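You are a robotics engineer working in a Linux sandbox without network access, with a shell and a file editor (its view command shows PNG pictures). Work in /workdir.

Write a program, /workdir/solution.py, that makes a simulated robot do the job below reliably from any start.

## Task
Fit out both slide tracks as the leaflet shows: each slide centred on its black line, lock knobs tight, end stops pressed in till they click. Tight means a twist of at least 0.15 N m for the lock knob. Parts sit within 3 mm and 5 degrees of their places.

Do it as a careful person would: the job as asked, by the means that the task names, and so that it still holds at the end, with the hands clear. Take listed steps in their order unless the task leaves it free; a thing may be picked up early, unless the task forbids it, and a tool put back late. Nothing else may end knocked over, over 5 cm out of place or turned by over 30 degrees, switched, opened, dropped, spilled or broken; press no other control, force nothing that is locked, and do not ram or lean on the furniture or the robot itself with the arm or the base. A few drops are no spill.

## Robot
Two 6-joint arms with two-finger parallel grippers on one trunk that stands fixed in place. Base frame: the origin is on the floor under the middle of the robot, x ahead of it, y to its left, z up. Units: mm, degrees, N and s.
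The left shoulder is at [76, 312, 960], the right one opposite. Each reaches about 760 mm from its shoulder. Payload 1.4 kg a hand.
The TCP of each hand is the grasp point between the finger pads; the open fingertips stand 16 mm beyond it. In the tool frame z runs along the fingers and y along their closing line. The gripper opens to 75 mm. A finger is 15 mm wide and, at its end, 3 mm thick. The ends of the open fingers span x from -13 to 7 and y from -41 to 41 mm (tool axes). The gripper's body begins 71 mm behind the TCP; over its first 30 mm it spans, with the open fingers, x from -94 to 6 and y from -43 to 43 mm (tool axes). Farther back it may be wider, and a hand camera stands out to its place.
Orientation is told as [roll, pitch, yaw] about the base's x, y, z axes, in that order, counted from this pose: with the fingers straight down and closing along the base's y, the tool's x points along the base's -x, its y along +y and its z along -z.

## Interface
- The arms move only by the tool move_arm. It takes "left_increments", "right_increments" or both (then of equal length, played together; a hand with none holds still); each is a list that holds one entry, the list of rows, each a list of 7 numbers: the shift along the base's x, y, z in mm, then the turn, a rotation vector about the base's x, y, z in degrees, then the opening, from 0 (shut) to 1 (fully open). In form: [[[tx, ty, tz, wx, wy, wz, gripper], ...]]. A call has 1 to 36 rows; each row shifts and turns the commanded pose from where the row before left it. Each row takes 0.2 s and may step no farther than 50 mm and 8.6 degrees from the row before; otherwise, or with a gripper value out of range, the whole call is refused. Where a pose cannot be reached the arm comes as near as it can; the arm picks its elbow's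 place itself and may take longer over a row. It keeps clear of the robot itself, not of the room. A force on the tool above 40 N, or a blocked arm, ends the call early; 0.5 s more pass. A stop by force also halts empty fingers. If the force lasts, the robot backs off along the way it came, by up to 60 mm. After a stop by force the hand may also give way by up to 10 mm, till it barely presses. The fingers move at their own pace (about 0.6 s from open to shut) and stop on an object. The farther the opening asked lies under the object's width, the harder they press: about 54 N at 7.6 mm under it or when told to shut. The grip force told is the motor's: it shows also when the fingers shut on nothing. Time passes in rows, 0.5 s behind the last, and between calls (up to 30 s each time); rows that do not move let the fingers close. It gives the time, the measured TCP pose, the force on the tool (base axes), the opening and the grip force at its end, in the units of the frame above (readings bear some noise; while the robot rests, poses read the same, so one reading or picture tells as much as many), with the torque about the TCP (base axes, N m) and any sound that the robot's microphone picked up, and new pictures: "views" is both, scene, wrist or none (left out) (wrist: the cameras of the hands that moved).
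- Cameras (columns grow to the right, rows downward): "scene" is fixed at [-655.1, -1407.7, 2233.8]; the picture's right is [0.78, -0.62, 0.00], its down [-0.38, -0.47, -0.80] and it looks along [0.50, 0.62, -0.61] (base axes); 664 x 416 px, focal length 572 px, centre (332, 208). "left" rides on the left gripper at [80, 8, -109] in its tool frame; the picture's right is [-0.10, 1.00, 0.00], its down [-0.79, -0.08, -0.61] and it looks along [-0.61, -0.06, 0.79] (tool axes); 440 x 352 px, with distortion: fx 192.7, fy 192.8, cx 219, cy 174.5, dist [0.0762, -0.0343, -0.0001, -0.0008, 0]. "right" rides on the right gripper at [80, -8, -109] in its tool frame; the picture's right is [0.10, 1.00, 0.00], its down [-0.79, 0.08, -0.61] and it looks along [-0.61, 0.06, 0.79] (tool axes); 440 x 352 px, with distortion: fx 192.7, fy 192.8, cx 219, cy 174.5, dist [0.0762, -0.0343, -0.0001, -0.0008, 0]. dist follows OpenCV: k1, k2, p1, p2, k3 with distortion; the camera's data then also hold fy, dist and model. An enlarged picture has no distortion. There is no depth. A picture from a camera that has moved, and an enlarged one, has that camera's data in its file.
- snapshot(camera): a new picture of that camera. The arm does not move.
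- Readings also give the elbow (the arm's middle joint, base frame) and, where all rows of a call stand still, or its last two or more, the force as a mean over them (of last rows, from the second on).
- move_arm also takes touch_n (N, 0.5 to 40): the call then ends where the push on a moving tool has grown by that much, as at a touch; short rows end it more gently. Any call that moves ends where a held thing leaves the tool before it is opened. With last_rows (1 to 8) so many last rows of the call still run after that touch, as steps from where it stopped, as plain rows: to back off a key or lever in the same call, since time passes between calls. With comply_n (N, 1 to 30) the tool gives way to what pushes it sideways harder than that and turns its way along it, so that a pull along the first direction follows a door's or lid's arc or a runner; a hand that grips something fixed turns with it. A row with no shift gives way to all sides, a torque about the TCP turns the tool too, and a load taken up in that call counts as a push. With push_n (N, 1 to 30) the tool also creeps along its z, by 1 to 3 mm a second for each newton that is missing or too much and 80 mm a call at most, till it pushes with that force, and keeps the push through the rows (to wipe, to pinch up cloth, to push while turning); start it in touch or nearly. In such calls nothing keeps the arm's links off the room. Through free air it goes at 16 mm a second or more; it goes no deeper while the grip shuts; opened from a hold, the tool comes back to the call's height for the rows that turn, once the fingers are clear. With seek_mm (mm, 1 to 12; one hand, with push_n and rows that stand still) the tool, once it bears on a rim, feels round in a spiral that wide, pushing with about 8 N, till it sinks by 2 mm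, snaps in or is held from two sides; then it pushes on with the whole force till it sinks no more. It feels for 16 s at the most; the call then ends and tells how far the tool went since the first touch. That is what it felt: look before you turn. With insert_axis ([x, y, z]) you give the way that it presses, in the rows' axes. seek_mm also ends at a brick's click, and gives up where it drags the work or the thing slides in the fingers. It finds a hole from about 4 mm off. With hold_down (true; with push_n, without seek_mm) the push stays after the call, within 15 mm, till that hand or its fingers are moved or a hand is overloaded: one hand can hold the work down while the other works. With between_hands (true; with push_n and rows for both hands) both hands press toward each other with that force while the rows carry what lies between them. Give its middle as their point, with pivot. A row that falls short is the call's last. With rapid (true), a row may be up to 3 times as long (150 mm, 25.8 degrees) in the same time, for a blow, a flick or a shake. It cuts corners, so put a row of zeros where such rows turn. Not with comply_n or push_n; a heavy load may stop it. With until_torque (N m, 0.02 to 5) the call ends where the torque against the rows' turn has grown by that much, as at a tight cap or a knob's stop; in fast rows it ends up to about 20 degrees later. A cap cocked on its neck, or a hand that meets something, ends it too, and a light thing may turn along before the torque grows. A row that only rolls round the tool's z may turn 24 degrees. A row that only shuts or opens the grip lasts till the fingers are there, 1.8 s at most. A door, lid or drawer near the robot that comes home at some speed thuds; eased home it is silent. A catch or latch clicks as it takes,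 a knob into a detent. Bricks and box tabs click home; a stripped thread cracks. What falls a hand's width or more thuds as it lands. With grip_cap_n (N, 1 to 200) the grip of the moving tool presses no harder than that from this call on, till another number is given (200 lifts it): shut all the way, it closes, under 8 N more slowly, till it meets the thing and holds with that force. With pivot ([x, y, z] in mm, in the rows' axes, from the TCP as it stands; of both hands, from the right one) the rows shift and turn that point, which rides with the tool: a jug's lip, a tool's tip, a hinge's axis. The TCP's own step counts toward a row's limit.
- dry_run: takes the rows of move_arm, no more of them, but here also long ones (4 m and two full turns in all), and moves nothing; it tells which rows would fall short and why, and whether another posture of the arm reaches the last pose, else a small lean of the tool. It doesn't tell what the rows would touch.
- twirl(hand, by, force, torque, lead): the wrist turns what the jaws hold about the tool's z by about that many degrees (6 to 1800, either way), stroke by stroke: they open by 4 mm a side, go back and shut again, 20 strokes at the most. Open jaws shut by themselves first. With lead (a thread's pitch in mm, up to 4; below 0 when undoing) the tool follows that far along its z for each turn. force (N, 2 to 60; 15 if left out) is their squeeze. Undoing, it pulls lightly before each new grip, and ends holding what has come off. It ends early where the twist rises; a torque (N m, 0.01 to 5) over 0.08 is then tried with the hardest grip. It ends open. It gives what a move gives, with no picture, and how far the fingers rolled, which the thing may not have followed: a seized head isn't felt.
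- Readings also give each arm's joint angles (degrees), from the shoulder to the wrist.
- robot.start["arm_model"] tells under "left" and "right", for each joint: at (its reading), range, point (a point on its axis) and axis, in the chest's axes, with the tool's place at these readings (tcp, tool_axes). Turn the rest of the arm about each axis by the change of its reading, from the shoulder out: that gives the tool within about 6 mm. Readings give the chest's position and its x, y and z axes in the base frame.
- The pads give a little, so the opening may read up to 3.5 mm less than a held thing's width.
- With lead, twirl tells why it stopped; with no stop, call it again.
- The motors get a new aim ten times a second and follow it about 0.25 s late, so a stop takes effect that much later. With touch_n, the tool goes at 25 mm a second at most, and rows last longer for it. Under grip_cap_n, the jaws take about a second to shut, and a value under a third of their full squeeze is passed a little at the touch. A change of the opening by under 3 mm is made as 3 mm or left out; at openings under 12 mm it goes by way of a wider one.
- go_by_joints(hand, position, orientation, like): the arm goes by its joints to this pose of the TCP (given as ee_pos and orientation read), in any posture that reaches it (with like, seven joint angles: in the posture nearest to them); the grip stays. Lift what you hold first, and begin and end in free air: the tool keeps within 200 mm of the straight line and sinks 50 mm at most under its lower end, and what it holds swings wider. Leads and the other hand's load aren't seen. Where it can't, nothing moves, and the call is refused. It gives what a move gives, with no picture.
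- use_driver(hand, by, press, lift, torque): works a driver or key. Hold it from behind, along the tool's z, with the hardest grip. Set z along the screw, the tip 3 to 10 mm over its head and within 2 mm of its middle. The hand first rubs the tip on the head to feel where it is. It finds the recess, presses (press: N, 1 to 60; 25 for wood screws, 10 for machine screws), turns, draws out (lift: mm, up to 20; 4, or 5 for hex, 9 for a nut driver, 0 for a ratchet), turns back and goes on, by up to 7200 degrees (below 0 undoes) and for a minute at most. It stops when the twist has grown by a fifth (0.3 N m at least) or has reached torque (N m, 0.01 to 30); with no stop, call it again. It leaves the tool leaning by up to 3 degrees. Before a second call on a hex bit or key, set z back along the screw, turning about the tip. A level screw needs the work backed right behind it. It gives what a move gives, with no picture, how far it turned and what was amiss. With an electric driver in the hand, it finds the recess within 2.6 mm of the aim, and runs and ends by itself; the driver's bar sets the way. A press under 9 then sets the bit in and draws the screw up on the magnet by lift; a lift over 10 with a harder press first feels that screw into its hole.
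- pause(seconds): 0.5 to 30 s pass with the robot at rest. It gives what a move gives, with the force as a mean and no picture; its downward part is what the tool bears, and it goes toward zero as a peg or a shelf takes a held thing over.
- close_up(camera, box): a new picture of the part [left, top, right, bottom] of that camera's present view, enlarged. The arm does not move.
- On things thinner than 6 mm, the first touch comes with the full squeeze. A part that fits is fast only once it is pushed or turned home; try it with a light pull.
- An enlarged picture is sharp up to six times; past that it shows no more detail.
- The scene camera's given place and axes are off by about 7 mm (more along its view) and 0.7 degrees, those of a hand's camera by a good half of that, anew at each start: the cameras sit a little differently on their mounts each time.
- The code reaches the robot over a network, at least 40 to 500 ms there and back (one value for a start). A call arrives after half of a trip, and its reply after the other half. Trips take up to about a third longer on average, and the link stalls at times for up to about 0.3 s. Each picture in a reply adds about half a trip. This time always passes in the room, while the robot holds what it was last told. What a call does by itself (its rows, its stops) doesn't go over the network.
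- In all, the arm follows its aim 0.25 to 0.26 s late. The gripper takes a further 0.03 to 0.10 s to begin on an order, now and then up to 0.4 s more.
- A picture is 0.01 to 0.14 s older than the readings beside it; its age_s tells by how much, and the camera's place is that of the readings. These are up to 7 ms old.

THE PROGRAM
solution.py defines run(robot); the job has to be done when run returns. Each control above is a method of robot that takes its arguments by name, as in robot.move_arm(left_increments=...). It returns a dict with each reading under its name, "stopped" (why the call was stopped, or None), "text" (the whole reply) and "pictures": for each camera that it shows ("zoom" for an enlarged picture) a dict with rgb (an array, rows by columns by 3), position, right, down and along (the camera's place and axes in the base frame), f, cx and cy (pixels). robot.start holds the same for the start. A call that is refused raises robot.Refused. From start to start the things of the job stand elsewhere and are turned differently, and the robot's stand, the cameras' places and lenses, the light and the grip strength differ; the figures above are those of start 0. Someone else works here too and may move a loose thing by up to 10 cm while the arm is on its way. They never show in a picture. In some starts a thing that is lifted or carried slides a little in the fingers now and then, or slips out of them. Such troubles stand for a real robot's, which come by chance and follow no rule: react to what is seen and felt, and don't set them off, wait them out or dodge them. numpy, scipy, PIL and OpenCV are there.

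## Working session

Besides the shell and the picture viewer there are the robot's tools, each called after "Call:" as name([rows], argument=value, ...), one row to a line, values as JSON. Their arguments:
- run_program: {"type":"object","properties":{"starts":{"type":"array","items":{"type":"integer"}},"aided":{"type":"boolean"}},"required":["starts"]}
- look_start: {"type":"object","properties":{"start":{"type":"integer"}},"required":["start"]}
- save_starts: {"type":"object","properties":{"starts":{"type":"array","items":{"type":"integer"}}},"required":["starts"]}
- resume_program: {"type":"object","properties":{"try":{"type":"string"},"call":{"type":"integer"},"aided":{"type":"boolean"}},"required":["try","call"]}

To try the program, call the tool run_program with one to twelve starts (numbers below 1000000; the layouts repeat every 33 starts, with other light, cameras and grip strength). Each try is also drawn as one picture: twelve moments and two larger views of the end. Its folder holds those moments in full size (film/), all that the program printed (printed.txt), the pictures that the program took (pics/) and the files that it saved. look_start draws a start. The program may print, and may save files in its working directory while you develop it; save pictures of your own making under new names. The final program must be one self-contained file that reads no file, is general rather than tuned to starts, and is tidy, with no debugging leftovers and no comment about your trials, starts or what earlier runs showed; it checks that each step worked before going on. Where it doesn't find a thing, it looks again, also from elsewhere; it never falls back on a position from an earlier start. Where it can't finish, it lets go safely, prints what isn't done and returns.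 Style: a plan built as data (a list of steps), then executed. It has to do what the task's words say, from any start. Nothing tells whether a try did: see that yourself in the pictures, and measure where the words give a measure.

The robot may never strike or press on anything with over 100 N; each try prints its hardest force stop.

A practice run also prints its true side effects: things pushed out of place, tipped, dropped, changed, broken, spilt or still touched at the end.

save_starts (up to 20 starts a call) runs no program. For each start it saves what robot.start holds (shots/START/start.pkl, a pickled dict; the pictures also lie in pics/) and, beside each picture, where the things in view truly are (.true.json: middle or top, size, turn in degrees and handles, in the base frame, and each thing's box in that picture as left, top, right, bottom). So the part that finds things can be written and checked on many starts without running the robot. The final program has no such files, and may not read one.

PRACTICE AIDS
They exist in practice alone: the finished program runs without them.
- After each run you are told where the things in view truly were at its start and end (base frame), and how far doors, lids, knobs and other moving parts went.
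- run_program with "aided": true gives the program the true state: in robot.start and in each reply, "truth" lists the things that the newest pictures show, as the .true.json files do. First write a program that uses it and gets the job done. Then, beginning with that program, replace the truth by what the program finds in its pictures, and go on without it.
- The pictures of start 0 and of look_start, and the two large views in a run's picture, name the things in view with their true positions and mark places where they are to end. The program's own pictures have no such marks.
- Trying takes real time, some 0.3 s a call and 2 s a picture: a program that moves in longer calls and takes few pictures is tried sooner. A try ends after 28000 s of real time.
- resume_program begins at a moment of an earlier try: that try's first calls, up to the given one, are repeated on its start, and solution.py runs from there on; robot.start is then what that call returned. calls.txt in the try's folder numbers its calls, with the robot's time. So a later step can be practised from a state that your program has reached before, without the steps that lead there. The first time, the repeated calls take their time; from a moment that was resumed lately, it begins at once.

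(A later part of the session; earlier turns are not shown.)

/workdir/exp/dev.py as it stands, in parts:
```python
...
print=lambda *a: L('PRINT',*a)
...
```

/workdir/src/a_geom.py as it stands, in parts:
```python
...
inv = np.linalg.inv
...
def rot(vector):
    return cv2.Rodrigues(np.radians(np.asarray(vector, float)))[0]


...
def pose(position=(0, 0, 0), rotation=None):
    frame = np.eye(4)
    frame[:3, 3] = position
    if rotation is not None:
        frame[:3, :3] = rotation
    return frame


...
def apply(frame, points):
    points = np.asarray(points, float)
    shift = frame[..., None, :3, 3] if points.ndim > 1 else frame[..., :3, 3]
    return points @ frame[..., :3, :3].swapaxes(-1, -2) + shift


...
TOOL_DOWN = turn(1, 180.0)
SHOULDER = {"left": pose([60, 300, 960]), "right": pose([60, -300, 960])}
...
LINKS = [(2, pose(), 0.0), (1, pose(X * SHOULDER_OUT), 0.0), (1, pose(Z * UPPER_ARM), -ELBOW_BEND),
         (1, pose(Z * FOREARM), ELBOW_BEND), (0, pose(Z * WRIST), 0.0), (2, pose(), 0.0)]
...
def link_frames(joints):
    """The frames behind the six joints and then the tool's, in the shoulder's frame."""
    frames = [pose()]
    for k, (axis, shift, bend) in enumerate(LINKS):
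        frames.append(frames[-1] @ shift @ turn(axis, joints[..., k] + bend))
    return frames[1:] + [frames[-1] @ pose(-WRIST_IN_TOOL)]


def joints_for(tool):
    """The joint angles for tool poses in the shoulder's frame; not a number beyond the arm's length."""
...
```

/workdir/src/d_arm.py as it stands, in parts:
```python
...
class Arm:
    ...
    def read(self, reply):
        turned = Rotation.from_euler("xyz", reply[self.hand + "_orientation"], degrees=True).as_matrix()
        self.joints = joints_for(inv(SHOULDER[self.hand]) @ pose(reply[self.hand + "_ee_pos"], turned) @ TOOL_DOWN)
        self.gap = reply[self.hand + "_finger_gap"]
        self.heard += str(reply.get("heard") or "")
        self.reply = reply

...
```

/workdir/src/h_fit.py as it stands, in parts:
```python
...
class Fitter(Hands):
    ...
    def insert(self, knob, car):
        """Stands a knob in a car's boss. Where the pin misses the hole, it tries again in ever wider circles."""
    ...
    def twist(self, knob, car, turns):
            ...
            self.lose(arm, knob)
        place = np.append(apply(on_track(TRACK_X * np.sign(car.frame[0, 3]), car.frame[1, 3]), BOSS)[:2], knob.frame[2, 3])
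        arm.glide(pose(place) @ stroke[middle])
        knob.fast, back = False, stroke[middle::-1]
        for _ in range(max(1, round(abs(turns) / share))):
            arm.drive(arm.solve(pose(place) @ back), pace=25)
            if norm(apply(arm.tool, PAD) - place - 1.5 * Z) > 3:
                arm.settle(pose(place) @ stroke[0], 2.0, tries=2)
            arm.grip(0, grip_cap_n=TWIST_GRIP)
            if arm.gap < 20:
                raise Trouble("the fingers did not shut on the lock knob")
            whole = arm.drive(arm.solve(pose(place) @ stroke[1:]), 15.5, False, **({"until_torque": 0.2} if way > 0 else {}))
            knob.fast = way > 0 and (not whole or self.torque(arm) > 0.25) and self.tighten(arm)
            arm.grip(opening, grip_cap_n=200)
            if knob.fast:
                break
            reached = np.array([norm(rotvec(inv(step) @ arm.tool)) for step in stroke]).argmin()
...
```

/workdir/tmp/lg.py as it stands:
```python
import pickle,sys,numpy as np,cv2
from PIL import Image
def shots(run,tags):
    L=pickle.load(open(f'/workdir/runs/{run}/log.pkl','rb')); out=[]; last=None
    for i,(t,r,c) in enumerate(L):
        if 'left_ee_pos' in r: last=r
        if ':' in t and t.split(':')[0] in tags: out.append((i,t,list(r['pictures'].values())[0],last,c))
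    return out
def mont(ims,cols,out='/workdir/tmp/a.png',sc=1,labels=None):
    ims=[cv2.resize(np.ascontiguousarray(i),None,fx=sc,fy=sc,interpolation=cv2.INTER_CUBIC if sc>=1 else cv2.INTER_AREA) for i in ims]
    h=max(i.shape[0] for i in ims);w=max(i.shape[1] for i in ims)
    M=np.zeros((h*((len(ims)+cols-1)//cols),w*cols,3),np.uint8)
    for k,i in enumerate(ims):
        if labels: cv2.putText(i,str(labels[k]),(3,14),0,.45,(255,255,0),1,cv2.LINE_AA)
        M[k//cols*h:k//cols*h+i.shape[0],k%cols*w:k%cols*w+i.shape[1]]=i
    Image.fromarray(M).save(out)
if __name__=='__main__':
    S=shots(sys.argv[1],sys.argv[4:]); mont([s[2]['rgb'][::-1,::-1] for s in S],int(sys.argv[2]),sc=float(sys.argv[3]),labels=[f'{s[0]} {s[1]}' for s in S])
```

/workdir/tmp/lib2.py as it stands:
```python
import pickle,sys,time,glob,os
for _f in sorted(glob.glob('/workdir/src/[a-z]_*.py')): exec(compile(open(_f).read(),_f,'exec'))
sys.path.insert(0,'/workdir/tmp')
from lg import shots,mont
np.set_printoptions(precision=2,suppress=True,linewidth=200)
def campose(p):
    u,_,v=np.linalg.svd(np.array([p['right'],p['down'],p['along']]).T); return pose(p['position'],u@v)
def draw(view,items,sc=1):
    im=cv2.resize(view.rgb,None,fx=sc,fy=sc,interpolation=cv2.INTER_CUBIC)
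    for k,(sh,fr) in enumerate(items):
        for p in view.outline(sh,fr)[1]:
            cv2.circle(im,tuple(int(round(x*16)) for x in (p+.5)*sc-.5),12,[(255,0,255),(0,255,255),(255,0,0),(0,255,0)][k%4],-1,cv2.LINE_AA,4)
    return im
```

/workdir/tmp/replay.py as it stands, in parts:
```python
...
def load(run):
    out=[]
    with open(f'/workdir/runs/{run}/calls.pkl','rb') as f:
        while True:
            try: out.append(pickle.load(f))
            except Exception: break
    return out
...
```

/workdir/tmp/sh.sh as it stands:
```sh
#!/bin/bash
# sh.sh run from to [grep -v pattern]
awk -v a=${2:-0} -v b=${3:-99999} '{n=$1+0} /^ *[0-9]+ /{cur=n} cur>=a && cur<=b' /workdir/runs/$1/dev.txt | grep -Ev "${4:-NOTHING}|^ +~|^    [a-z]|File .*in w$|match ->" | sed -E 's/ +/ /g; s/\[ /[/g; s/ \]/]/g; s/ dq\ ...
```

View /workdir/tmp/p.png

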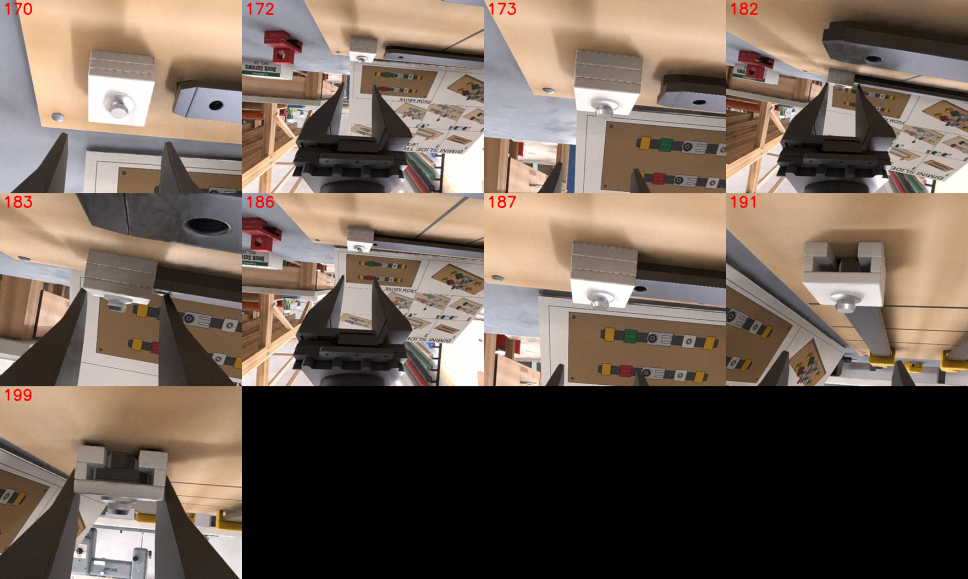

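```bash
cd /workdir && W=180 bash tmp/sh.sh 027_start1 271 343 "note|settle|^ +[0-9]+ +drive|identify|PRINT| \} *->" | sed -E 's/<hinge car [^>]*> (View )?(sink=2.00 )?-> /-> /' | head -60
```

```text
 271 locate right <snap slide [-48.2 74.7 0.1][0. 0. -89.8]> View sink=2.00 -> True <snap slide [-48.6 74.9 -0.][-0. -0. -89.4]> last 0.83/228 TRUTH d[-0.6 -0.1 0.5] yaw 91.0 tilt 
 271 STEP slide a hinge car onto the port track [real 590]
 271 SAVED before step [real 590]
 271 PLAN <hinge car [-168.8 -170.6 -12.3][0. -0. 42.5]> right w 34 o 48 lean 0 > 0 to [-200. -190. -12.][0. 0. 0.] False 2.7s
 271 pick <hinge car [-168.8 -170.6 -12.3][0. -0. 42.5]> Carry { [real 593]
 273 locate right -> False <hinge car [-168.8 -170.6 -12.3][0. -0. 42.5]> last 0.03/329 TRUTH d[-1.8 79.4 -0.2] yaw 46.0 tilt 0
 280 survey right True { [real 624]
 283 survey left True { [real 632]
 283 lose RAISED Replan('the hinge car was not where it had been')
 283 pick RAISED Replan('the hinge car was not where it had been')
 283 TROUBLE Replan('the hinge car was not where it had been')
 283 PLAN <hinge car [-167.2 -250.1 -13.5][-0. -0. 46.]> right w 34 o 48 lean 0 > 0 to [-160. -250. -12.][-0. -0. -100.] False 2.7s
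 283 pick <hinge car [-167.2 -250.1 -13.5][-0. -0. 46.]> Carry { [real 635]
 285 locate right -> True <hinge car [-168.7 -249.9 -12.][-0. -0. 46.1]> last 0.87/507 TRUTH d[-1.7 0.1 0.2] yaw 46.0 tilt 0
 290 grip 0 -> True gap 33.8 force 55.0 at[-169.8 -253.1 8.6]
 292 see_load right -> True [-2.9 0.1 19.9][0.1 -179.7 0.1] -> [-166.1 -250.4 31.5][0.1 -0. 46.1] last 0.83/461 TRUTH d[-1.1 -0.4 0.7] yaw 46.0 tilt 0
 292 put_down right [-160. -250. -12.][-0. -0. -100.] { [real 650]
 294 see_load right None -> True [-2.8 -0. 19.9][0.6 -179.6 0.2] -> [-163.7 -250.4 14.2][-1. -0. -99.9] last 0.75/462 TRUTH d[-1.4 0.8 0.4] yaw -100.0 tilt 1
 298 grip 47.80 -> True gap 47.8 force 0.1 at[-158.3 -246.6 8.6]
 300 locate right <hinge car [-161.3 -249.4 -11.4][0. 0. -99.9]> None -> True <hinge car [-161.5 -249.4 -11.5][0. 0. -99.6]> last 0.86/504 TRUTH d[-0.5 0.6 0.6] yaw -100.0 tilt 0
 300 PLAN <hinge car [-161.5 -249.4 -11.5][0. 0. -99.6]> right w 62 o 75 lean 30 > 30 to [48. -197. 0.][0. 0. -90.] True 0.3s
 300 pick <hinge car [-161.5 -249.4 -11.5][0. 0. -99.6]> Carry { [real 668]
 302 locate right -> True <hinge car [-161.6 -249.1 -12.2][0. 0. -99.4]> last 0.83/431 TRUTH d[-0.6 0.9 -0.] yaw -100.0 tilt 0
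 305 grip 0 -> True gap 61.6 force 55.0 at[-165.7 -248.9 10.1]
 307 see_load right -> True [7.6 -0.1 21.2][110.5 -110. -29.3] -> [-163.7 -250. 31.7][-0.3 0.8 -99.3] last 0.79/401 TRUTH d[0.6 -0.1 -0.2] yaw -100.0 tilt 1
 307 put_down right [48. -197. 0.][0. 0. -90.] tolerance=1.00 { [real 680]
 310 see_load right View -> True [7.6 0. 21.1][110.3 -110.5 -28.6] -> [42.2 -197.8 22.5][-0.6 1.1 -89.6] last 0.81/356 TRUTH d[0.7 0.1 -0.4] yaw -90.0 tilt 2
 316 grip 75.60 -> True gap 74.5 force 0.0 at[47.6 -197. 24.9]
 319 locate right -> True <hinge car [49.5 -196.4 -0.8][0. -0. -89.9]> last 0.77/390 TRUTH d[1.5 0.6 -0.6] yaw -90.0 tilt 0
 319 push <hinge car [49.5 -196.4 -0.8][0. -0. -89.9]> 48.00 0 () { [real 702]
 319 plan_push <hinge car [49.5 -196.4 -0.8][0. -0. -89.9]> 48.00 0 () -> (right,[-0. -5.5 31.3][-105.7 105.7 35.9],0.00) lean 38
 322 locate right -> True <hinge car [49.4 -196.5 -0.7][0. -0. -89.7]> last 0.79/386 TRUTH d[1.4 0.5 -0.5] yaw -90.0 til
 328 shove right [-0. -5.5 31.3][-105.7 105.7 35.9] 48.00 -169.25 6.00 -> True 
 329 shove right [-0. -5.5 31.3][-105.7 105.7 35.9] 48.00 -145.25 6.00 -> True 
 330 shove right [-0. -5.5 31.3][-105.7 105.7 35.9] 48.00 -121.25 6.00 -> True 
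 331 shove right [-0. -5.5 31.3][-105.7 105.7 35.9] 48.00 -97.25 6.00 -> True 
 332 shove right [-0. -5.5 31.3][-105.7 105.7 35.9] 48.00 -27.25 17.50 -> True 
 333 shove right [-0. -5.5 31.3][-105.7 105.7 35.9] 48.00 3.20 17.50 -> True 
 335 locate right -> False <hinge car [48. -4.1 0.][0. 0. -90.]> last 0.33/371 TRUTH d[0. 38.9 0.1] yaw -90.0 tilt 0
 339 locate right -> True <hinge car [47. -5.6 -0.2][-0. -0. 91.]> last 0.18/461 TRUTH d[-1. 34.4 -0.] yaw -90.0 tilt 0
 339 push <hinge car [47. -5.6 -0.2][-0. -0. 91.]> 48.00 0 () { [real 736]
 339 plan_push <hinge car [47. -5.6 -0.2][-0. -0. 91.]> 48.00 0 () -> (right,[-0. -6.4 30.6][-100.8 100.8 41.8],0.00) lean 45
 342 locate right -> True <hinge car [47.1 -5.5 -0.1][0. 0. 91.3]> last 0.36/465 TRUTH d[-0.9 34.5 0.1] yaw -90.0 tilt 0
 342 push RAISED Replan('the hinge car is not in line with its track')
 342 TROUBLE Replan('the hinge car is not in line with its track')
 342 PLAN <hinge car [47.1 -5.5 -0.1][0. 0. 91.3]> right w 34 o 58 lean 38 > 38 to [-160. -10. -12.][0. 0. -20.] False 2.9s
 342 pick <hinge car [47.1 -5.5 -0.1][0. 0. 91.3]> Carry { [real 745]
```

```bash
cd /workdir && W=180 bash tmp/sh.sh 027_start12 416 646 "note|settle|^ +[0-9]+ +drive|identify|PRINT| \} *->|grip 38|grip 0 grip" | sed -E 's/<(hinge car|lock knob) [^>]*> (View )?(sink=[0-9.]+ |reach=5 )?-> /-> /' | awk '/torque/{t=t" "$NF; next} {if(t!=""){print "torques" t; t=""} print}' | head -90
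```

```text
 416 locate right <green eye slide [-48.3 -75.3 0.][-0. 0. -90.]> View sink=2.00 -> True <green eye slide [-48.1 -75.1 0.1][-0. 0. -90.]> last 0.83/220 TRUTH d[-0.1 -0.1 0.1] yaw -
 416 STEP screw a lock knob tight in the port hinge car [real 800]
 416 SAVED before step [real 800]
 416 insert <lock knob [41.3 307.4 -0.2][-66.2 69.9 67.5]> <hinge car [49.2 -0.2 -0.8][0. -0. -89.5]> { [real 800]
 416 PLAN <lock knob [41.3 307.4 -0.2][-66.2 69.9 67.5]> left w 42.0 o 60 lean 8 > 8 to [-57.6 223.8 12.8][-61.9 73.7 61.9] False 4.1s
 416 pick <lock knob [41.3 307.4 -0.2][-66.2 69.9 67.5]> Carry { [real 804]
 419 locate left -> True <lock knob [42.8 305.2 -1.9][-66.2 69.9 67.5]> last 0.80/140 TRUTH d[2.1 -0.7 -3.2] yaw -4.0 tilt 90
 422 grip 0 -> True gap 42.2 force 58.0 at[40.1 290.6 5.9]
 424 see_load left -> True [-1.5 14.1 8.7][-72.7 -63.6 -63.7] -> [39.2 305.8 40.5][-74.6 64.4 76.8] last 0.59/119 TRUTH d[2.4 -0.1 -1.8] yaw -7.0 tilt 89
 424 put_down left [-57.6 223.8 12.8][-61.9 73.7 61.9] { [real 819]
 427 see_load left View -> True [-4.7 13. 8.7][-70.6 -58.7 -46.1] -> [-54.5 224.6 43.1][-45.2 85.8 64.8] last 0.67/116 TRUTH d[2.7 0.4 -2.9] yaw -12.0 tilt 91
 430 grip 56.20 -> True gap 56.3 force 0.1 at[-65.7 211.3 16.7]
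 433 locate left -> True <lock knob [-62.2 223.9 9.5][-61.9 73.1 62.4]> last 0.86/139 TRUTH d[2.4 0.1 -2.7] yaw 171.0 tilt 90
 433 PLAN <lock knob [-62.2 223.9 9.5][-61.9 73.1 62.4]> left w 25.6 o 40 lean 30 > 60 to [49.4 -18.8 65.7][0. -0. -89.5] True 0.9s
 433 pick <lock knob [-62.2 223.9 9.5][-61.9 73.1 62.4]> Carry { [real 837]
 435 locate left -> True <lock knob [-66. 225.2 9.7][-62. 72.2 63.4]> last 0.91/128 TRUTH d[-1.1 1.4 -2.6] yaw 171.0 tilt 90
 438 grip 0 -> True gap 23.1 force 57.9 at[-66. 230.6 17.2]
 440 see_load left -> True [2.4 -0.1 9.][0.1 -120.6 0.1] -> [-64.3 225.1 55.9][-61.3 71.8 63.8] last 0.83/114 TRUTH d[-0.5 1.3 -1.6] yaw 171.0 tilt 90
 443 see_load left View -> True [2.2 -0.1 9.3][0.1 -121. 0.2] -> [52.7 -14.9 95.8][-0. -0.4 -88.6] last 0.73/114 TRUTH d[0.8 -1.9 -0.2] yaw 69.0 tilt 2
 446 see_load left View -> True [2.3 -0.1 8.8][0.1 -121.2 0.2] -> [49.6 -14.5 70.5][-0.5 -0. -89.3] last 0.80/114 TRUTH d[0.5 -1.5 0.5] yaw 68.0 tilt 3
 446 locate left -> True <hinge car [48.9 -2.1 -1.][-0. -0. -89.6]> last 0.82/267 TRUTH d[0.9 -2.1 -0.9] yaw -90.0 tilt 0
 452 see_load left View -> True [2.2 -0.1 9.8][0. -120.8 0.] -> [48.3 -20.7 60.4][-0.2 -0.3 -89.8] last 0.67/114 TRUTH d[0.3 -1.7 0.4] yaw 68.0 tilt 1
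 454 grip 37.10 -> True gap 37.2 force 0.1 at[50.5 -13.7 68.4]
 457 locate left -> True <lock knob [48.5 -20.9 59.6][0. 0. 0.]> last 0.76/98 TRUTH d[0.5 -1.9 -0.4] yaw 68.0 tilt 0
 457 twist <lock knob [48.5 -20.9 59.6][0. 0. 0.]> <hinge car [48.9 -2.1 -1.][-0. -0. -89.6]> 4.28 { [real 883]
 457 plan_twist -> (right,arr(11, 4, 4)) lean 30
 461 locate right -> True <hinge car [48.9 0.2 -1.][-0. -0. -89.3]> last 0.78/400 TRUTH d[0.9 0.2 -0.8] yaw -90.0 tilt 0
 461 locate right -> True <lock knob [50.4 -17.4 58.][0. 0. 0.]> last 0.75/87 TRUTH d[2.4 1.6 -2.] yaw 68.0 tilt 0
torques 0.05 0.05 0.05 0.04 0.05 0.07 0.05 0.08 0.03 0.05
 505 locate right -> True <hinge car [48. -1.3 -0.][-0. 0. -91.]> last 0.83/383 TRUTH d[-0. 0.7 0.1] yaw -91.0 tilt 0
 505 locate right -> True <lock knob [49.5 -22.4 54.][0. 0. 0.]> last 0.75/71 TRUTH d[1.5 -1.4 -2.] yaw 6.0 tilt 0
 505 push <hinge car [48. -1.3 -0.][-0. 0. -91.]> 48.00 0 (<lock knob [49.5 -22.4 54.][0. 0. 0.]>) { [real 1049]
 505 plan_push <hinge car [48. -1.3 -0.][-0. 0. -91.]> 48.00 0 (<lock knob [49.5 -22.4 54.][0. 0. 0.]>) -> (right,[-0. -3.4 32.1][-114.9 114.9 22.9],0.00) lean 23
 508 locate right -> True <hinge car [49. -1.5 -0.8][-0. 0. -91.1]> last 0.81/366 TRUTH d[1. 0.5 -0.6] yaw -91.0 tilt 0
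 511 shove right [-0. -3.4 32.1][-114.9 114.9 22.9] 48.00 3.20 17.50 -> True 
 513 locate right -> True <hinge car [48.4 -1.4 -0.7][0. -0. -91.3]> last 0.77/365 TRUTH d[0.4 0.6 -0.6] yaw -91.0 tilt 0
 514 shove right [-0. -3.4 32.1][-114.9 114.9 22.9] 48.00 4.50 3 -> True 
 516 locate right -> True <hinge car [48.4 -1.4 -0.6][0. 0. -91.1]> last 0.75/365 TRUTH d[0.4 0.6 -0.4] yaw -91.0 tilt 0
 517 shove right [-0. -3.4 32.1][-114.9 114.9 22.9] 48.00 5.77 3 -> True 
 519 locate right -> True <hinge car [48.7 -1.3 -0.5][0. 0. -89.8]> last 0.80/358 TRUTH d[0.7 0.7 -0.4] yaw -91.0 tilt 0
 520 shove right [-0. -3.4 32.1][-114.9 114.9 22.9] 48.00 6.96 3 -> True 
 522 locate right -> True <hinge car [48.9 -1.3 -0.6][-0. 0. -90.2]> last 0.79/357 TRUTH d[0.9 0.7 -0.5] yaw -91.0 tilt 0
 523 shove right [-0. -3.4 32.1][-114.9 114.9 22.9] 48.00 8.11 3 -> True 
 525 locate right -> True <hinge car [48.8 -1.3 -0.6][0. -0. -90.2]> last 0.75/358 TRUTH d[0.8 0.7 -0.5] yaw -91.0 tilt 0
 526 shove right [-0. -3.4 32.1][-114.9 114.9 22.9] 48.00 9.26 3 -> True 
 528 locate right -> True <hinge car [48.9 -1.3 -0.6][-0. -0. -90.3]> last 0.76/357 TRUTH d[0.9 0.7 -0.4] yaw -91.0 tilt 0
 529 shove right [-0. -3.4 32.1][-114.9 114.9 22.9] 48.00 10.45 3 -> True 
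 533 locate right -> True <hinge car [49.1 -1.5 -0.9][-0. 0. -91.2]> last 0.81/367 TRUTH d[1.1 0.5 -0.7] yaw -91.0 tilt 0
 533 push <hinge car [49.1 -1.5 -0.9][-0. 0. -91.2]> 48.00 0 (<lock knob [48.7 -20.1 54.][0. 0. 0.]>) { [real 1088]
 533 plan_push <hinge car [49.1 -1.5 -0.9][-0. 0. -91.2]> 48.00 0 (<lock knob [48.7 -20.1 54.][0. 0. 0.]>) -> (right,[-0. -3.4 32.1][-114.9 114.9 22.9],0.00) lean 23
 536 locate right -> True <hinge car [49. -1.3 -0.7][-0. 0. -91.]> last 0.81/365 TRUTH d[1. 0.7 -0.6] yaw -91.0 tilt 0
 542 shove right [-0. -3.4 32.1][-114.9 114.9 22.9] 48.00 3.20 17.50 -> True 
 544 locate right -> True <hinge car [48.5 -1.3 -0.6][-0. 0. -91.2]> last 0.78/359 TRUTH d[0.5 0.7 -0.4] yaw -91.0 tilt 0
 545 shove right [-0. -3.4 32.1][-114.9 114.9 22.9] 48.00 4.35 3 -> True 
 547 locate right -> True <hinge car [48.6 -1.4 -0.6][-0. -0. -91.1]> last 0.79/359 TRUTH d[0.6 0.6 -0.5] yaw -91.0 tilt 0
 548 shove right [-0. -3.4 32.1][-114.9 114.9 22.9] 48.00 5.58 3 -> True 
 550 locate right -> True <hinge car [48.6 -1.4 -0.6][-0. 0. -91.1]> last 0.77/359 TRUTH d[0.6 0.6 -0.5] yaw -91.0 tilt 0
 551 shove right [-0. -3.4 32.1][-114.9 114.9 22.9] 48.00 6.80 3 -> True 
 553 locate right -> True <hinge car [48.4 -1.4 -0.6][0. 0. -91.2]> last 0.75/360 TRUTH d[0.4 0.6 -0.4] yaw -91.0 tilt 0
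 554 shove right [-0. -3.4 32.1][-114.9 114.9 22.9] 48.00 8.10 3 -> True 
 556 locate right -> True <hinge car [48.5 -1.4 -0.5][0. 0. -91.5]> last 0.79/346 TRUTH d[0.5 0.6 -0.4] yaw -91.0 tilt 0
 557 shove right [-0. -3.4 32.1][-114.9 114.9 22.9] 48.00 9.32 3 -> True 
 559 locate right -> True <hinge car [48.5 -1.2 -0.5][-0. -0. -91.1]> last 0.78/352 TRUTH d[0.5 -0.2 -0.3] yaw -91.0 tilt 0
 560 shove right [-0. -3.4 32.1][-114.9 114.9 22.9] 48.00 10.39 3 -> True 
 564 locate right -> True <hinge car [49. -1.1 -0.8][0. -0. -90.9]> last 0.82/366 TRUTH d[1. -0.1 -0.7] yaw -91.0 tilt 0
 564 twist <lock knob [48.7 -19.7 54.][0. 0. 0.]> <hinge car [49. -1.1 -0.8][0. -0. -90.9]> 6.00 { [real 1127]
 564 plan_twist -> (right,arr(11, 4, 4)) lean 30
 567 locate right -> True <hinge car [47.6 7.7 0.2][-0. -0. -90.6]> last 0.73/432 TRUTH d[-0.4 -0.3 0.4] yaw -91.0 tilt 0
 567 locate right -> True <lock knob [50. -9.3 54.2][0. 0. 0.]> last 0.82/68 TRUTH d[2. 1.7 -1.8] yaw 7.0 tilt 0
torques 0.05 0.10 0.06 0.00 't
 592 tighten right { [real 1216]
torques 0.65 0.71
 598 locate right -> True <hinge car [47.6 1.6 0.1][-0. -0. -90.8]> last 0.75/410 TRUTH d[-0.4 -0.4 0.2] yaw -91.0 tilt 0
 598 locate right -> True <lock knob [48.7 -16. 53.2][0. 0. 0.]> last 0.74/69 TRUTH d[0.7 1. -0.8] yaw 67.0 tilt 0
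 598 STEP screw a lock knob tight in the starboard hinge car [real 1225]
 598 SAVED before step [real 1225]
 598 insert <lock knob [144.4 435.2 -0.8][-78.7 60.8 80.8]> <hinge car [-48.1 0.4 0.2][0. 0. -89.3]> { [real 1225]
 598 PLAN <lock knob [144.4 435.2 -0.8][-78.7 60.8 80.8]> left w 25.6 o 43 lean 51 > 38 to [-47.9 -18.2 66.7][0. -0. 15.7] True 4.5s
 598 pick <lock knob [144.4 435.2 -0.8][-78.7 60.8 80.8]> Carry { [real 1229]
 601 locate left -> True <lock knob [145. 429.2 -0.6][-79.4 62.3 79.3]> last 0.79/61 TRUTH d[1.4 -4.4 -0.6] yaw 13.0 tilt 90
 605 grip 0 -> True gap 25.5 force 58.1 at[141.8 436. 4.7]
 607 see_load left -> True [-2.6 1.1 11.5][173.1 -0.6 45.9] -> [139.1 426.5 36.9][-80.1 52.4 94.7] last 0.74/30 TRUTH d[6.2 -3. -2.1] yaw 14.0 tilt 90
 610 see_load left View -> True [-2.4 1.1 11.1][173.1 -0.6 46.1] -> [-48.9 -13.9 97.2][-1.1 0.7 16.4] last 0.77/31 TRUTH d[2.9 -3.2 -5.7] yaw -142.0 tilt 14
 614 see_load left View -> True [-2.2 1.1 10.9][173. -0.6 46.5] -> [-48.5 -12.3 71.6][0.8 0.6 15.9] last 0.81/31 TRUTH d[3.3 -3.1 -5.4] yaw -142.0 tilt 16
 614 locate left -> True <hinge car [-47.8 0.6 -0.6][0. -0. -89.4]> last 0.90/207 TRUTH d[0.2 0.6 -0.4] yaw -90.0 tilt 0
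 621 see_load left View -> True [-3.5 -0.6 12.7][-170.8 -21.6 -44.5] -> [-52.7 -8.2 46.5][7.8 1.3 2.6] last 0.91/22 TRUTH d[1.9 2.7 -6.4] yaw -141.0 tilt 11
 626 see_load left View -> True [-3.4 -0.5 12.5][-170.9 -21.6 -43.8] -> [-47.5 -17.8 72.7][-0.3 -0.4 15.7] last 0.79/28 TRUTH d[2.6 2.1 -6.3] yaw -129.0 tilt 11
 626 locate left -> True <hinge car [-47.7 0.6 -0.7][0. -0. -89.8]> last 0.95/201 TRUTH d[0.3 0.6 -0.5] yaw -90.0 tilt 0
 633 see_load left View -> True [-3.4 -0.4 12.4][-171. -21.6 -43.1] -> [-49.5 -17.5 59.3][0.1 -0.3 15.6] last 0.71/28 TRUTH d[2.6 2.5 -6.7] yaw -130.0 tilt 11
 635 grip 37.50 -> True gap 37.4 force 0.0 at[-52.4 -19.5 72.1]
```

```bash
cd /workdir && W=150 bash tmp/sh.sh 027_start1 323 333 "note|settle|shove" | sed -E 's/ t[0-9.]+ / /'; W=150 bash tmp/sh.sh 027_start12 568 598 "note|settle|shove|torque -|locate" | sed -E 's/ t[0-9.]+ / /; s/grip_cap_n=//'
```

```text
 323 dr r q[6. 49. 82. 13. 4. 3.] dp[1.2 -0.5 3.1] at[43.7 -197. 48.4] F[-1.1, 0.2, 0.8] gap69.7
 324 dr r q[6. 51. 82. 11. 4. 3.] dp[3.1 0. 4.5] at[45.6 -196.4 35.9] F[0.1, 1.2, 1.5] gap69.7
 325 dr r q[6. 51. 83. 11. 4. 3.] dp[1. -0.6 1.6] at[43.5 -197. 33.] F[0.1, 0.2, 1.4] gap69.7
 326 dr r q[6. 51. 83. 10. 4. 3.] dp[-0.2 0.2 -1.6] at[42.3 -196.2 29.7] F[-2.6, -0.8, 1.5] gap69.7
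 327 dr r q[6. 51. 83. 10. 4. 3.] dp[1.2 -0.5 1.2] at[43.7 -196.9 32.6] F[1.9, -0.9, -1.2] gap69.7
 328 dr r q[9. 52. 81. 11. 6. 6.] dp[6. -3.5 5.9] at[48.5 -172.7 37.3] F[-2.9, -1.5, 0.2] gap69.7
 329 dr r q[12. 53. 79. 12. 8. 8.] dp[6.7 -4.4 5.9] at[49.3 -149.7 37.3] F[-2.8, -2.3, 1.0] gap69.7
 330 dr r q[15. 54. 76. 13. 10. 10.] dp[10.1 -0.1 9.7] at[52.6 -121.3 41.] F[-5.3, -1.7, 0.6] gap69.7
 331 dr r q[17. 55. 73. 15. 11. 12.] dp[8.5 -3.1 6.8] at[51. -100.3 38.2] F[-3.9, -2.9, 1.6] gap69.7
 332 dr r q[25. 62. 61. 23. 16. 18.] dp[6.5 -4.1 6.8] at[49. -31.4 38.1] F[1.4, -1.0, 0.3] gap69.7
 333 dr r q[27. 66. 52. 29. 17. 21.] dp[6.1 -3.2 7.] at[48.6 -0. 38.4] F[-5.6, -3.9, 0.2] gap69.7
 568 dr r q[27. 40. 87. 22. -3. -0.] dp[3.6 -3.4 15.9] at[47.7 -16.6 79.3] F[-1.7, -2.4, 6.4] gap37.8
 569 dr r q[22. 59. 56. 61. -31. -80.] dp[-2.2 -2.1 -8.7] at[46.9 -17.3 54.7] F[-9.5, -2.7, -0.2] gap37.8
 570 dr r q[22. 59. 56. 61. -31. -80.] dp[-1.8 0.8 -7.6] at[47.3 -14.4 55.9] F[4.1, 0.5, -0.6] gap37.8
 571 dr r q[22. 58. 57. 60. -31. -80.] dp[0.7 -0.7 -0.9] at[49.9 -16. 62.6] F[6.3, 1.9, -1.0] gap37.8
 572 grip 0 35 -> True gap 23.8 force 33.6 at[49.6 -15.9 62.3]
 573 dr r q[33. 56. 60. 57. 27. 78.] dp[-1.8 0.9 -2.3] at[43. -6.9 61.2] F[-7.2, -5.4, 0.1] gap23.8
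 573 torque right -> 0.05 
 574 grip 38 200 -> True gap 37.8 force 0.0 at[43.5 -7.4 61.7]
 575 dr r q[22. 58. 56. 61. -31. -80.] dp[-1.8 -0.6 -3.2] at[47.3 -15.8 59.8] F[-5.6, -1.6, -0.1] gap37.8
 576 dr r q[22. 58. 57. 60. -31. -80.] dp[-1.7 -0.9 -3.2] at[47.4 -16.1 59.8] F[4.2, 0.9, 0.2] gap37.8
 577 dr r q[22. 57. 57. 60. -31. -80.] dp[1.9 1. 2.9] at[51.1 -14.2 66.] F[0.3, 0.1, -1.7] gap37.8
 578 grip 0 35 -> True gap 24.9 force 34.4 at[50.1 -14.6 66.5]
 579 dr r q[33. 55. 61. 56. 28. 77.] dp[-1.2 -1.1 2.] at[43.6 -8.8 65.1] F[-5.2, -4.2, 0.5] gap24.9
 579 torque right -> 0.10 
 580 grip 38 200 -> True gap 37.8 force 0.0 at[43.9 -9.1 62.6]
 581 dr r q[22. 57. 58. 60. -31. -80.] dp[-0.8 -0.9 -1.6] at[48.4 -16.1 61.] F[-5.4, -1.6, 0.5] gap37.8
 582 grip 0 35 -> True gap 24.6 force 33.8 at[48.8 -15.6 60.8]
 583 dr r q[33. 55. 61. 56. 28. 78.] dp[-1.3 -1.6 -2.1] at[43.5 -9.3 60.5] F[-5.2, -5.4, 0.5] gap24.6
 583 torque right -> 0.06 
 584 grip 38 200 -> True gap 37.6 force 0.1 at[44. -10.1 61.]
 585 dr r q[22. 58. 56. 61. -31. -80.] dp[-0.1 -0.3 -0.5] at[49.1 -15.6 61.7] F[-8.1, -1.7, -0.6] gap37.6
 586 grip 0 35 -> True gap 23.3 force 33.6 at[49.2 -15.2 61.9]
 587 dr r q[33. 55. 62. 56. 28. 78.] dp[-0.2 -4.6 -0.7] at[44.7 -12.3 61.5] F[-5.1, -5.3, 0.0] gap23.3
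 587 torque right -> 0.00 
 588 grip 38 200 -> True gap 38.3 force 0.1 at[44.7 -12.1 61.5]
 589 dr r q[22. 57. 58. 60. -31. -80.] dp[-0.9 -1. -0.6] at[48.3 -16.2 61.2] F[-6.4, -1.1, 0.3] gap38.3
 590 grip 0 35 -> True gap 24.9 force 34.5 at[49.4 -16. 61.7]
 591 >> move_arm {'stopped': 'stopped in row 15 (right hand): the torque grew by the amount asked; the commanded pose is now the measured one', 'stopp
 592 drive -> False r q[26. 41. 89. 18. -8. -12.] dp[3.5 -6.8 0.9] at[48.4 -14.6 62.7] F[-0.1, -0.1, -0.2] gap23.3
 592 tighten right { [real 1216]
 593 dr r q[26. 41. 90. 17. -7. -10.] dp[-0.3 -0.2 0.3] at[47.9 -14.6 63.] F[4.9, 1.0, -1.0] gap23.5
 593 torque right -> 0.65 
 594 dr r q[27. 41. 91. 16. -6. -8.] dp[0.2 -0.1 -0.1] at[47.9 -14.5 62.9] F[4.5, 0.4, 0.6] gap23.8
 594 torque right -> 0.71 
 594 } -> True 
 595 grip 38 200 -> True gap 37.8 force 0.1 at[45.6 -18.4 60.7]
 596 dr r q[27. 37. 90. 20. -4. -5.] dp[1.3 0. 3.1] at[46.9 -18.4 93.8] F[1.6, 0.7, -1.3] gap37.8
 598 }  
 598 STEP screw a lock knob tight in the starboard hinge car [real 1225]
 598 SAVED before step [real 1225]
 598 insert <lock knob [144.4 435.2 -0.8][-78.7 60.8 80.8]> <hinge car [-48.1 0.4 0.2][0. 0. -89.3]> { [real 1225]
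 598 PLAN <lock knob [144.4 435.2 -0.8][-78.7 60.8 80.8]> left w 25.6 o 43 lean 51 > 38 to [-47.9 -18.2 66.7][0. -0. 15.7] True 4.5s
 598 pick <lock knob [144.4 435.2 -0.8][-78.7 60.8 80.8]> Carry { [real 1229]
```

```bash
cd /workdir && python tmp/replay.py 027_start12 4 0.55 419 424 435 440 446 452 457 461 601 607 614 638 && python - <<'E'
import sys; sys.path.insert(0,'/workdir/tmp')
from replay import *
c=load('027_start12')
for t in c[461][3]['truth']:
    if t['name'] in('lock knob','end stop','hinge car','snap slide','eye slide'): print({k:v for k,v in t.items() if k!='box'})
E
```

```text
{'name': 'snap slide', 'centre': [413.0, 26.0, 764.0], 'size': [32.0, 34.0, 25.0], 'yaw': 90.0, 'tilt': 0, 'foot_top_z': [752.0, 777.0]}
{'name': 'hinge car', 'centre': [508.0, -50.0, 774.0], 'size': [62.0, 34.0, 44.0], 'yaw': -90.0, 'tilt': 0, 'foot_top_z': [752.0, 796.0]}
{'name': 'eye slide', 'centre': [412.0, -125.0, 772.0], 'size': [32.0, 34.0, 40.0], 'yaw': -90.0, 'tilt': 0, 'foot_top_z': [752.0, 792.0]}
{'name': 'snap slide', 'centre': [509.0, 26.0, 764.0], 'size': [32.0, 34.0, 25.0], 'yaw': 90.0, 'tilt': 0, 'foot_top_z': [752.0, 777.0]}
{'name': 'hinge car', 'centre': [412.0, -50.0, 774.0], 'size': [62.0, 34.0, 44.0], 'yaw': -90.0, 'tilt': 0, 'foot_top_z': [752.0, 796.0]}
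{'name': 'eye slide', 'centre': [509.0, -124.0, 772.0], 'size': [32.0, 34.0, 40.0], 'yaw': -90.0, 'tilt': 0, 'foot_top_z': [752.0, 792.0]}
{'name': 'lock knob', 'centre': [607.0, 370.0, 752.0], 'size': [26.0, 26.0, 42.0], 'yaw': 13.0, 'tilt': 90, 'foot_top_z': [735.0, 769.0]}
{'name': 'lock knob', 'centre': [508.0, -69.0, 798.0], 'size': [26.0, 26.0, 42.0], 'yaw': 68.0, 'tilt': 0, 'foot_top_z': [777.0, 819.0]}
{'name': 'end stop', 'centre': [262.0, 299.0, 751.0], 'size': [24.0, 34.0, 23.0], 'yaw': -10.0, 'tilt': 0, 'foot_top_z': [740.0, 763.0]}
{'name': 'end stop', 'centre': [412.0, 78.0, 764.0], 'size': [24.0, 34.0, 23.0], 'yaw': 90.0, 'tilt': 0, 'foot_top_z': [752.0, 775.0]}
{'name': 'end stop', 'centre': [508.0, 78.0, 764.0], 'size': [24.0, 34.0, 23.0], 'yaw': -90.0, 'tilt': 0, 'foot_top_z': [752.0, 775.0]}
{'name': 'end stop', 'centre': [479.0, 331.0, 751.0], 'size': [24.0, 34.0, 23.0], 'yaw': -108.0, 'tilt': 0, 'foot_top_z': [740.0, 763.0]}
```

View /workdir/tmp/p.png

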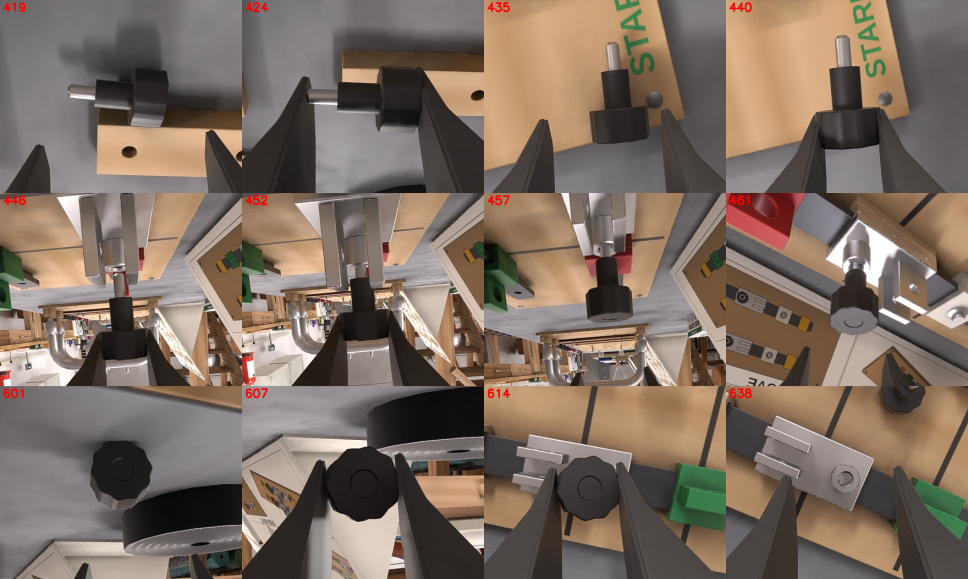

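```bash
cd /workdir && cat > tmp/lagdata.py <<'E'
exec(open('/workdir/tmp/lib2.py').read())
from replay import *
def rd(r,h): return pose(r[h+'_ee_pos'],Rotation.from_euler('xyz',r[h+'_orientation'],degrees=True).as_matrix())@TOOL_DOWN
def jq(T,h): return joints_for(inv(SHOULDER[h])@T)
def data(run):
    c=load(run); cmd={}; q={}; out=[]
    for n,name,k,r in c:
        if name in('start',): 
            for h in SHOULDER: cmd[h]=rd(r,h); q[h]=jq(cmd[h],h)
        if name=='go_by_joints':
            h=k['hand']; cmd[h]=pose(k['position'],Rotation.from_euler('xyz',k['orientation'],degrees=True).as_matrix())@TOOL_DOWN; q[h]=jq(rd(r,h),h)
        if name=='move_arm':
            h='left' if 'left_increments' in k else 'right'; aims=[jq(cmd[h],h)]
            for row in k[h+'_increments'][0]:
                cmd[h]=pose(cmd[h][:3,3]+row[:3],rot(row[3:6])@cmd[h][:3,:3]); aims.append(jq(cmd[h],h))
            q1=jq(rd(r,h),h)
            if r['stopped']: cmd[h]=rd(r,h)
            else: out.append(dict(n=n,h=h,aims=np.array(aims),q0=q[h],q1=q1,gap=r[h+'_finger_gap'],ff=r[h+'_finger_force'],F=r[h+'_contact_force'],z=rd(r,h)[2,3]))
            q[h]=q1
    return out
def grav(q):
    fr=link_frames(q); pts=[(apply(fr[1],[0,0,130]),1.5,1),(apply(fr[2],[0,0,130]),1.0,2),(apply(fr[3],[0,0,40]),0.4,3),(apply(fr[6],[-30,0,-90]),1.0,5)]
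    return np.array([sum(m*np.cross((p-fr[j][:3,3])/1000,[0,0,-9.81])@fr[j][:3,LINKS[j][0]] for p,m,l in pts if l>=j) for j in range(6)])
if __name__=='__main__':
  for run in sys.argv[1:]:
    D=data(run)
    for h in ('left','right'):
        print(run,h)
        for j in range(6):
            rows=[]
            for d in D:
                if d['h']!=h or d['z']<790 or len(d['aims'])>36: continue
                a=d['aims'][:,j]; mv=d['q1'][j]-d['q0'][j]
                # last monotone stretch of the aim
                k=len(a)-1
                while k>0 and abs(a[k]-a[k-1])<1e-4: k-=1
                if k==0: continue
                s=np.sign(a[k]-a[k-1]); i=k
                while i>0 and (a[i]-a[i-1])*s>=-1e-4: i-=1
                if abs(a[-1]-a[i])<3: continue
                g=grav(d['q1'])[j]; rows.append((d['q1'][j]-a[-1],s,g,s*abs(g),s*abs(a[k]-a[k-1])))
            R=np.array(rows); y=R[:,0]; o=''
            for cols in ([1],[1,2],[1,2,3],[1,2,3,4]):
                A=np.column_stack([np.ones(len(R))]+[R[:,c] for c in cols]); x=np.linalg.lstsq(A,y,rcond=None)[0]; o+=f' sd{np.std(y-A@x):.2f}'
            print(' j',j+1,len(R),o,x.round(3),f'g {R[:,2].min():.1f}..{R[:,2].max():.1f}')
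E
cd tmp && python lagdata.py 027_start1 027_start12
```

```text
027_start1 left
 j 1 14  sd0.13 sd0.13 sd0.13 sd0.13 [ 0.04 -0.26  0.    0.   -0.06] g 0.0..0.0
 j 2 28  sd0.29 sd0.24 sd0.22 sd0.22 [-0.17 -0.44  0.04 -0.05 -0.03] g 3.4..12.3
 j 3 25  sd0.47 sd0.47 sd0.47 sd0.40 [-0.25 -1.11  0.    0.18 -0.15] g 4.2..5.6
 j 4 25  sd0.41 sd0.39 sd0.37 sd0.36 [-0.03 -0.04  0.35 -0.42 -0.06] g -0.0..1.0
 j 5 16  sd0.22 sd0.19 sd0.18 sd0.15 [-0.06 -0.26  2.01  1.29 -0.15] g -0.3..0.3
 j 6 15  sd0.14 sd0.13 sd0.12 sd0.12 [ -0.    -0.44 -14.05 -13.78   0.03] g -0.1..0.1
027_start1 right
 j 1 23  sd0.08 sd0.08 sd0.08 sd0.08 [ 0.03 -0.2   0.    0.   -0.01] g 0.0..0.0
 j 2 49  sd0.32 sd0.32 sd0.29 sd0.29 [ 0.37 -0.29 -0.03 -0.05  0.02] g 3.4..13.1
 j 3 46  sd0.51 sd0.50 sd0.50 sd0.50 [-0.21 -0.53  0.09 -0.01 -0.02] g 3.8..5.6
 j 4 52  sd0.44 sd0.44 sd0.43 sd0.43 [-0.13 -0.28  0.13 -0.15 -0.03] g -0.2..1.2
 j 5 24  sd0.15 sd0.14 sd0.13 sd0.13 [ 0.01 -0.38  2.05  1.39  0.01] g -0.4..0.5
 j 6 25  sd0.15 sd0.15 sd0.15 sd0.12 [ 0.01 -0.26 -0.31 -1.84 -0.04] g -0.1..0.1
027_start12 left
 j 1 64  sd0.23 sd0.23 sd0.23 sd0.23 [ 0.22 -0.22  0.    0.    0.06] g 0.0..0.0
 j 2 91  sd0.31 sd0.30 sd0.30 sd0.30 [-0.4  -0.71  0.03 -0.01  0.01] g 3.4..12.6
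 j 3 87  sd0.52 sd0.50 sd0.50 sd0.50 [ 1.83 -1.23 -0.34  0.13  0.01] g 2.9..5.6
 j 4 91  sd0.40 sd0.40 sd0.40 sd0.39 [ 0.07 -0.37 -0.04 -0.21  0.03] g -0.4..1.1
 j 5 57  sd0.24 sd0.22 sd0.22 sd0.22 [ 0.25 -0.26  0.62 -0.1  -0.01] g -0.5..0.4
 j 6 65  sd0.28 sd0.28 sd0.27 sd0.27 [ 0.24 -0.48  1.83  3.8   0.01] g -0.1..0.1
027_start12 right
 j 1 98  sd0.20 sd0.20 sd0.20 sd0.20 [ 0.04 -0.27  0.    0.   -0.  ] g 0.0..0.0
 j 2 134  sd0.31 sd0.29 sd0.28 sd0.28 [-0.19 -0.46  0.03 -0.05  0.06] g 3.3..11.9
 j 3 129  sd0.45 sd0.45 sd0.45 sd0.43 [ 0.15 -0.21  0.   -0.09  0.12] g 3.4..5.5
 j 4 141  sd0.42 sd0.42 sd0.41 sd0.40 [-0.03 -0.38  0.04 -0.46  0.06] g -0.3..1.0
 j 5 91  sd0.31 sd0.31 sd0.31 sd0.30 [ 0.14 -0.27 -0.57 -0.06 -0.16] g -0.4..0.4
 j 6 98  sd0.41 sd0.41 sd0.41 sd0.41 [-0.04 -0.38  1.16  1.02 -0.02] g -0.1..0.1
```

```bash
cd /workdir && python - <<'E'
import sys; sys.path.insert(0,'/workdir/tmp')
from replay import *
c=load('027_start12'); last=None
for n,name,k,r in c[620:1300]:
    t=[(x['centre'],x['tilt']) for x in r.get('truth',[]) if x['name']=='lock knob' and abs(x['centre'][0]-508)+abs(x['centre'][1]+67)>6]
    if t and t!=last and 'pictures' in r and r['pictures']: print(n,t,end='; '); last=t
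E
```

```text
620 [([405.0, -59.0, 791.0], 11)]; 625 [([410.0, -70.0, 817.0], 11)]; 632 [([408.0, -70.0, 804.0], 11)]; 654 [([473.0, -83.0, 818.0], 179)]; 656 [([403.0, 162.0, 795.0], 91)]; 662 [([397.0, 163.0, 764.0], 90)]; 672 [([391.0, 162.0, 805.0], 90)]; 674 [([412.0, -68.0, 833.0], 2)]; 675 [([412.0, -68.0, 832.0], 2)]; 678 [([413.0, -68.0, 811.0], 2)]; 682 [([412.0, -69.0, 798.0], 1)]; 687 [([412.0, -69.0, 798.0], 0)]; 
```

```bash
cd /workdir/tmp && cat > t.py <<'E'
exec(open('/workdir/tmp/lagdata.py').read().split("if __name__")[0])
np.set_printoptions(precision=2,suppress=True,linewidth=200)
D=[d for d in data('027_start1') if d['h']=='right']
for d in D:
    if 320<=d['n']<=333 or 284<=d['n']<=298:
        a=d['aims']
        print(d['n'],len(a)-1,'aim moved',(a[-1]-a[0])[1:4],'last',(a[-2]-a[max(0,len(a)-3)])[1:4],'q moved',(d['q1']-d['q0'])[1:4],'q-aim',(d['q1']-a[-1]))
E
python t.py
```

```text
284 9 aim moved [  5.61  21.57 -14.29] last [ 1.04  1.16 -2.2 ] q moved [  4.27  19.99 -13.07] q-aim [-0.16 -0.89 -0.34  0.44  0.24 -0.08]
286 4 aim moved [ 2.57  1.81 -4.32] last [ 0.39  0.26 -0.64] q moved [ 2.49  2.03 -4.31] q-aim [-0.25 -0.96 -0.12  0.45  0.52 -0.33]
287 5 aim moved [ 3.19  0.81 -4.05] last [ 0.49  0.1  -0.61] q moved [ 3.42  0.72 -4.2 ] q-aim [-0.03 -0.73 -0.21  0.3   0.72 -0.12]
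288 3 aim moved [-1.61 -0.14  1.07] last [-0.48 -0.05  0.32] q moved [-0.15  0.11  0.59] q-aim [-0.19  0.73  0.03 -0.18  0.41 -0.13]
289 3 aim moved [ 0.43 -0.76 -0.99] last [ 0.13 -0.23 -0.3 ] q moved [ 0.06 -0.14 -0.48] q-aim [-0.06  0.36  0.65  0.33 -0.42  0.07]
290 2 aim moved [0. 0. 0.] last [0. 0. 0.] q moved [-0.05  0.04 -0.21] q-aim [-0.14  0.31  0.7   0.13 -0.48  0.09]
291 6 aim moved [-6.52 -2.63  8.87] last [-0.64 -0.3   0.94] q moved [-5.62 -2.61  8.16] q-aim [ 0.03  1.2   0.71 -0.58 -0.07  0.03]
293 20 aim moved [-2.33  9.62 -6.29] last [-0.15  0.48 -0.29] q moved [-2.37  8.91 -5.49] q-aim [ 0.12  1.17 -0.01  0.22  0.16 -0.62]
295 5 aim moved [ 5.35  0.93 -4.79] last [ 0.52  0.1  -0.7 ] q moved [ 4.05  0.61 -4.36] q-aim [ 0.02 -0.14 -0.33  0.64  0.75 -0.05]
296 3 aim moved [-1.79  0.15 -0.22] last [-0.67  0.24 -0.37] q moved [-0.38  0.3  -0.42] q-aim [-0.14  1.28 -0.17  0.44  0.8  -0.44]
297 6 aim moved [ 2.35  0.16 -1.12] last [ 0.33  0.07 -0.55] q moved [ 0.34  0.23 -0.68] q-aim [ 0.   -0.73 -0.1   0.89  0.7  -0.05]
298 2 aim moved [0. 0. 0.] last [0. 0. 0.] q moved [-0.   -0.02 -0.58] q-aim [ 0.04 -0.74 -0.12  0.31  0.71 -0.11]
320 7 aim moved [ -4.9   16.42 -16.18] last [ 0.24  0.17 -0.4 ] q moved [ -6.28  15.6  -15.74] q-aim [-0.21 -0.48  0.17 -0.21 -0.08 -0.28]
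323 5 aim moved [ 2.56  1.11 -2.94] last [ 0.4   0.14 -0.36] q moved [ 2.43  0.79 -2.29] q-aim [-0.25 -0.61 -0.15  0.44 -0.16 -0.35]
324 5 aim moved [ 1.74  0.72 -2.31] last [ 0.28  0.11 -0.36] q moved [ 1.57  0.45 -2.44] q-aim [-0.09 -0.78 -0.42  0.32  0.35 -0.04]
325 2 aim moved [0.16 0.22 0.26] last [0.16 0.22 0.26] q moved [ 0.14  0.3  -0.02] q-aim [-0.18 -0.8  -0.34  0.03 -0.24 -0.17]
326 2 aim moved [ 0.08 -0.11 -0.08] last [ 0.08 -0.11 -0.08] q moved [ 0.32  0.08 -0.1 ] q-aim [-0.06 -0.56 -0.14  0.01  0.3  -0.08]
327 4 aim moved [-1.99 -0.38 -0.23] last [-0.29 -0.07 -0.03] q moved [-0.29  0.02 -0.14] q-aim [-0.05  1.14  0.27  0.1   0.15 -0.09]
328 8 aim moved [ 2.66 -2.59  1.19] last [ 0.18 -0.33  0.26] q moved [ 0.62 -1.97  0.6 ] q-aim [-0.58 -0.9   0.89 -0.49  0.12 -0.71]
329 8 aim moved [ 0.97 -1.95  1.24] last [ 0.25 -0.32  0.39] q moved [ 1.07 -2.09  1.25] q-aim [-0.58 -0.8   0.74 -0.48  0.57 -0.78]
330 8 aim moved [ 1.24 -2.5   1.57] last [ 0.28 -0.4   0.45] q moved [ 1.05 -2.54  0.71] q-aim [-0.31 -0.99  0.7  -1.34  0.53 -0.32]
331 9 aim moved [ 1.53 -3.09  1.92] last [ 0.38 -0.51  0.7 ] q moved [ 1.74 -3.06  2.33] q-aim [-0.54 -0.79  0.73 -0.93  0.61 -0.66]
332 9 aim moved [  6.56 -13.22   7.98] last [ 0.41 -0.79  0.54] q moved [  6.18 -12.49   7.96] q-aim [-0.44 -1.17  1.46 -0.95  1.37 -0.52]
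333 7 aim moved [ 4.31 -8.7   5.06] last [ 0.4  -0.74  0.5 ] q moved [ 4.37 -9.    5.51] q-aim [-0.48 -1.11  1.16 -0.49  1.4  -0.58]
```

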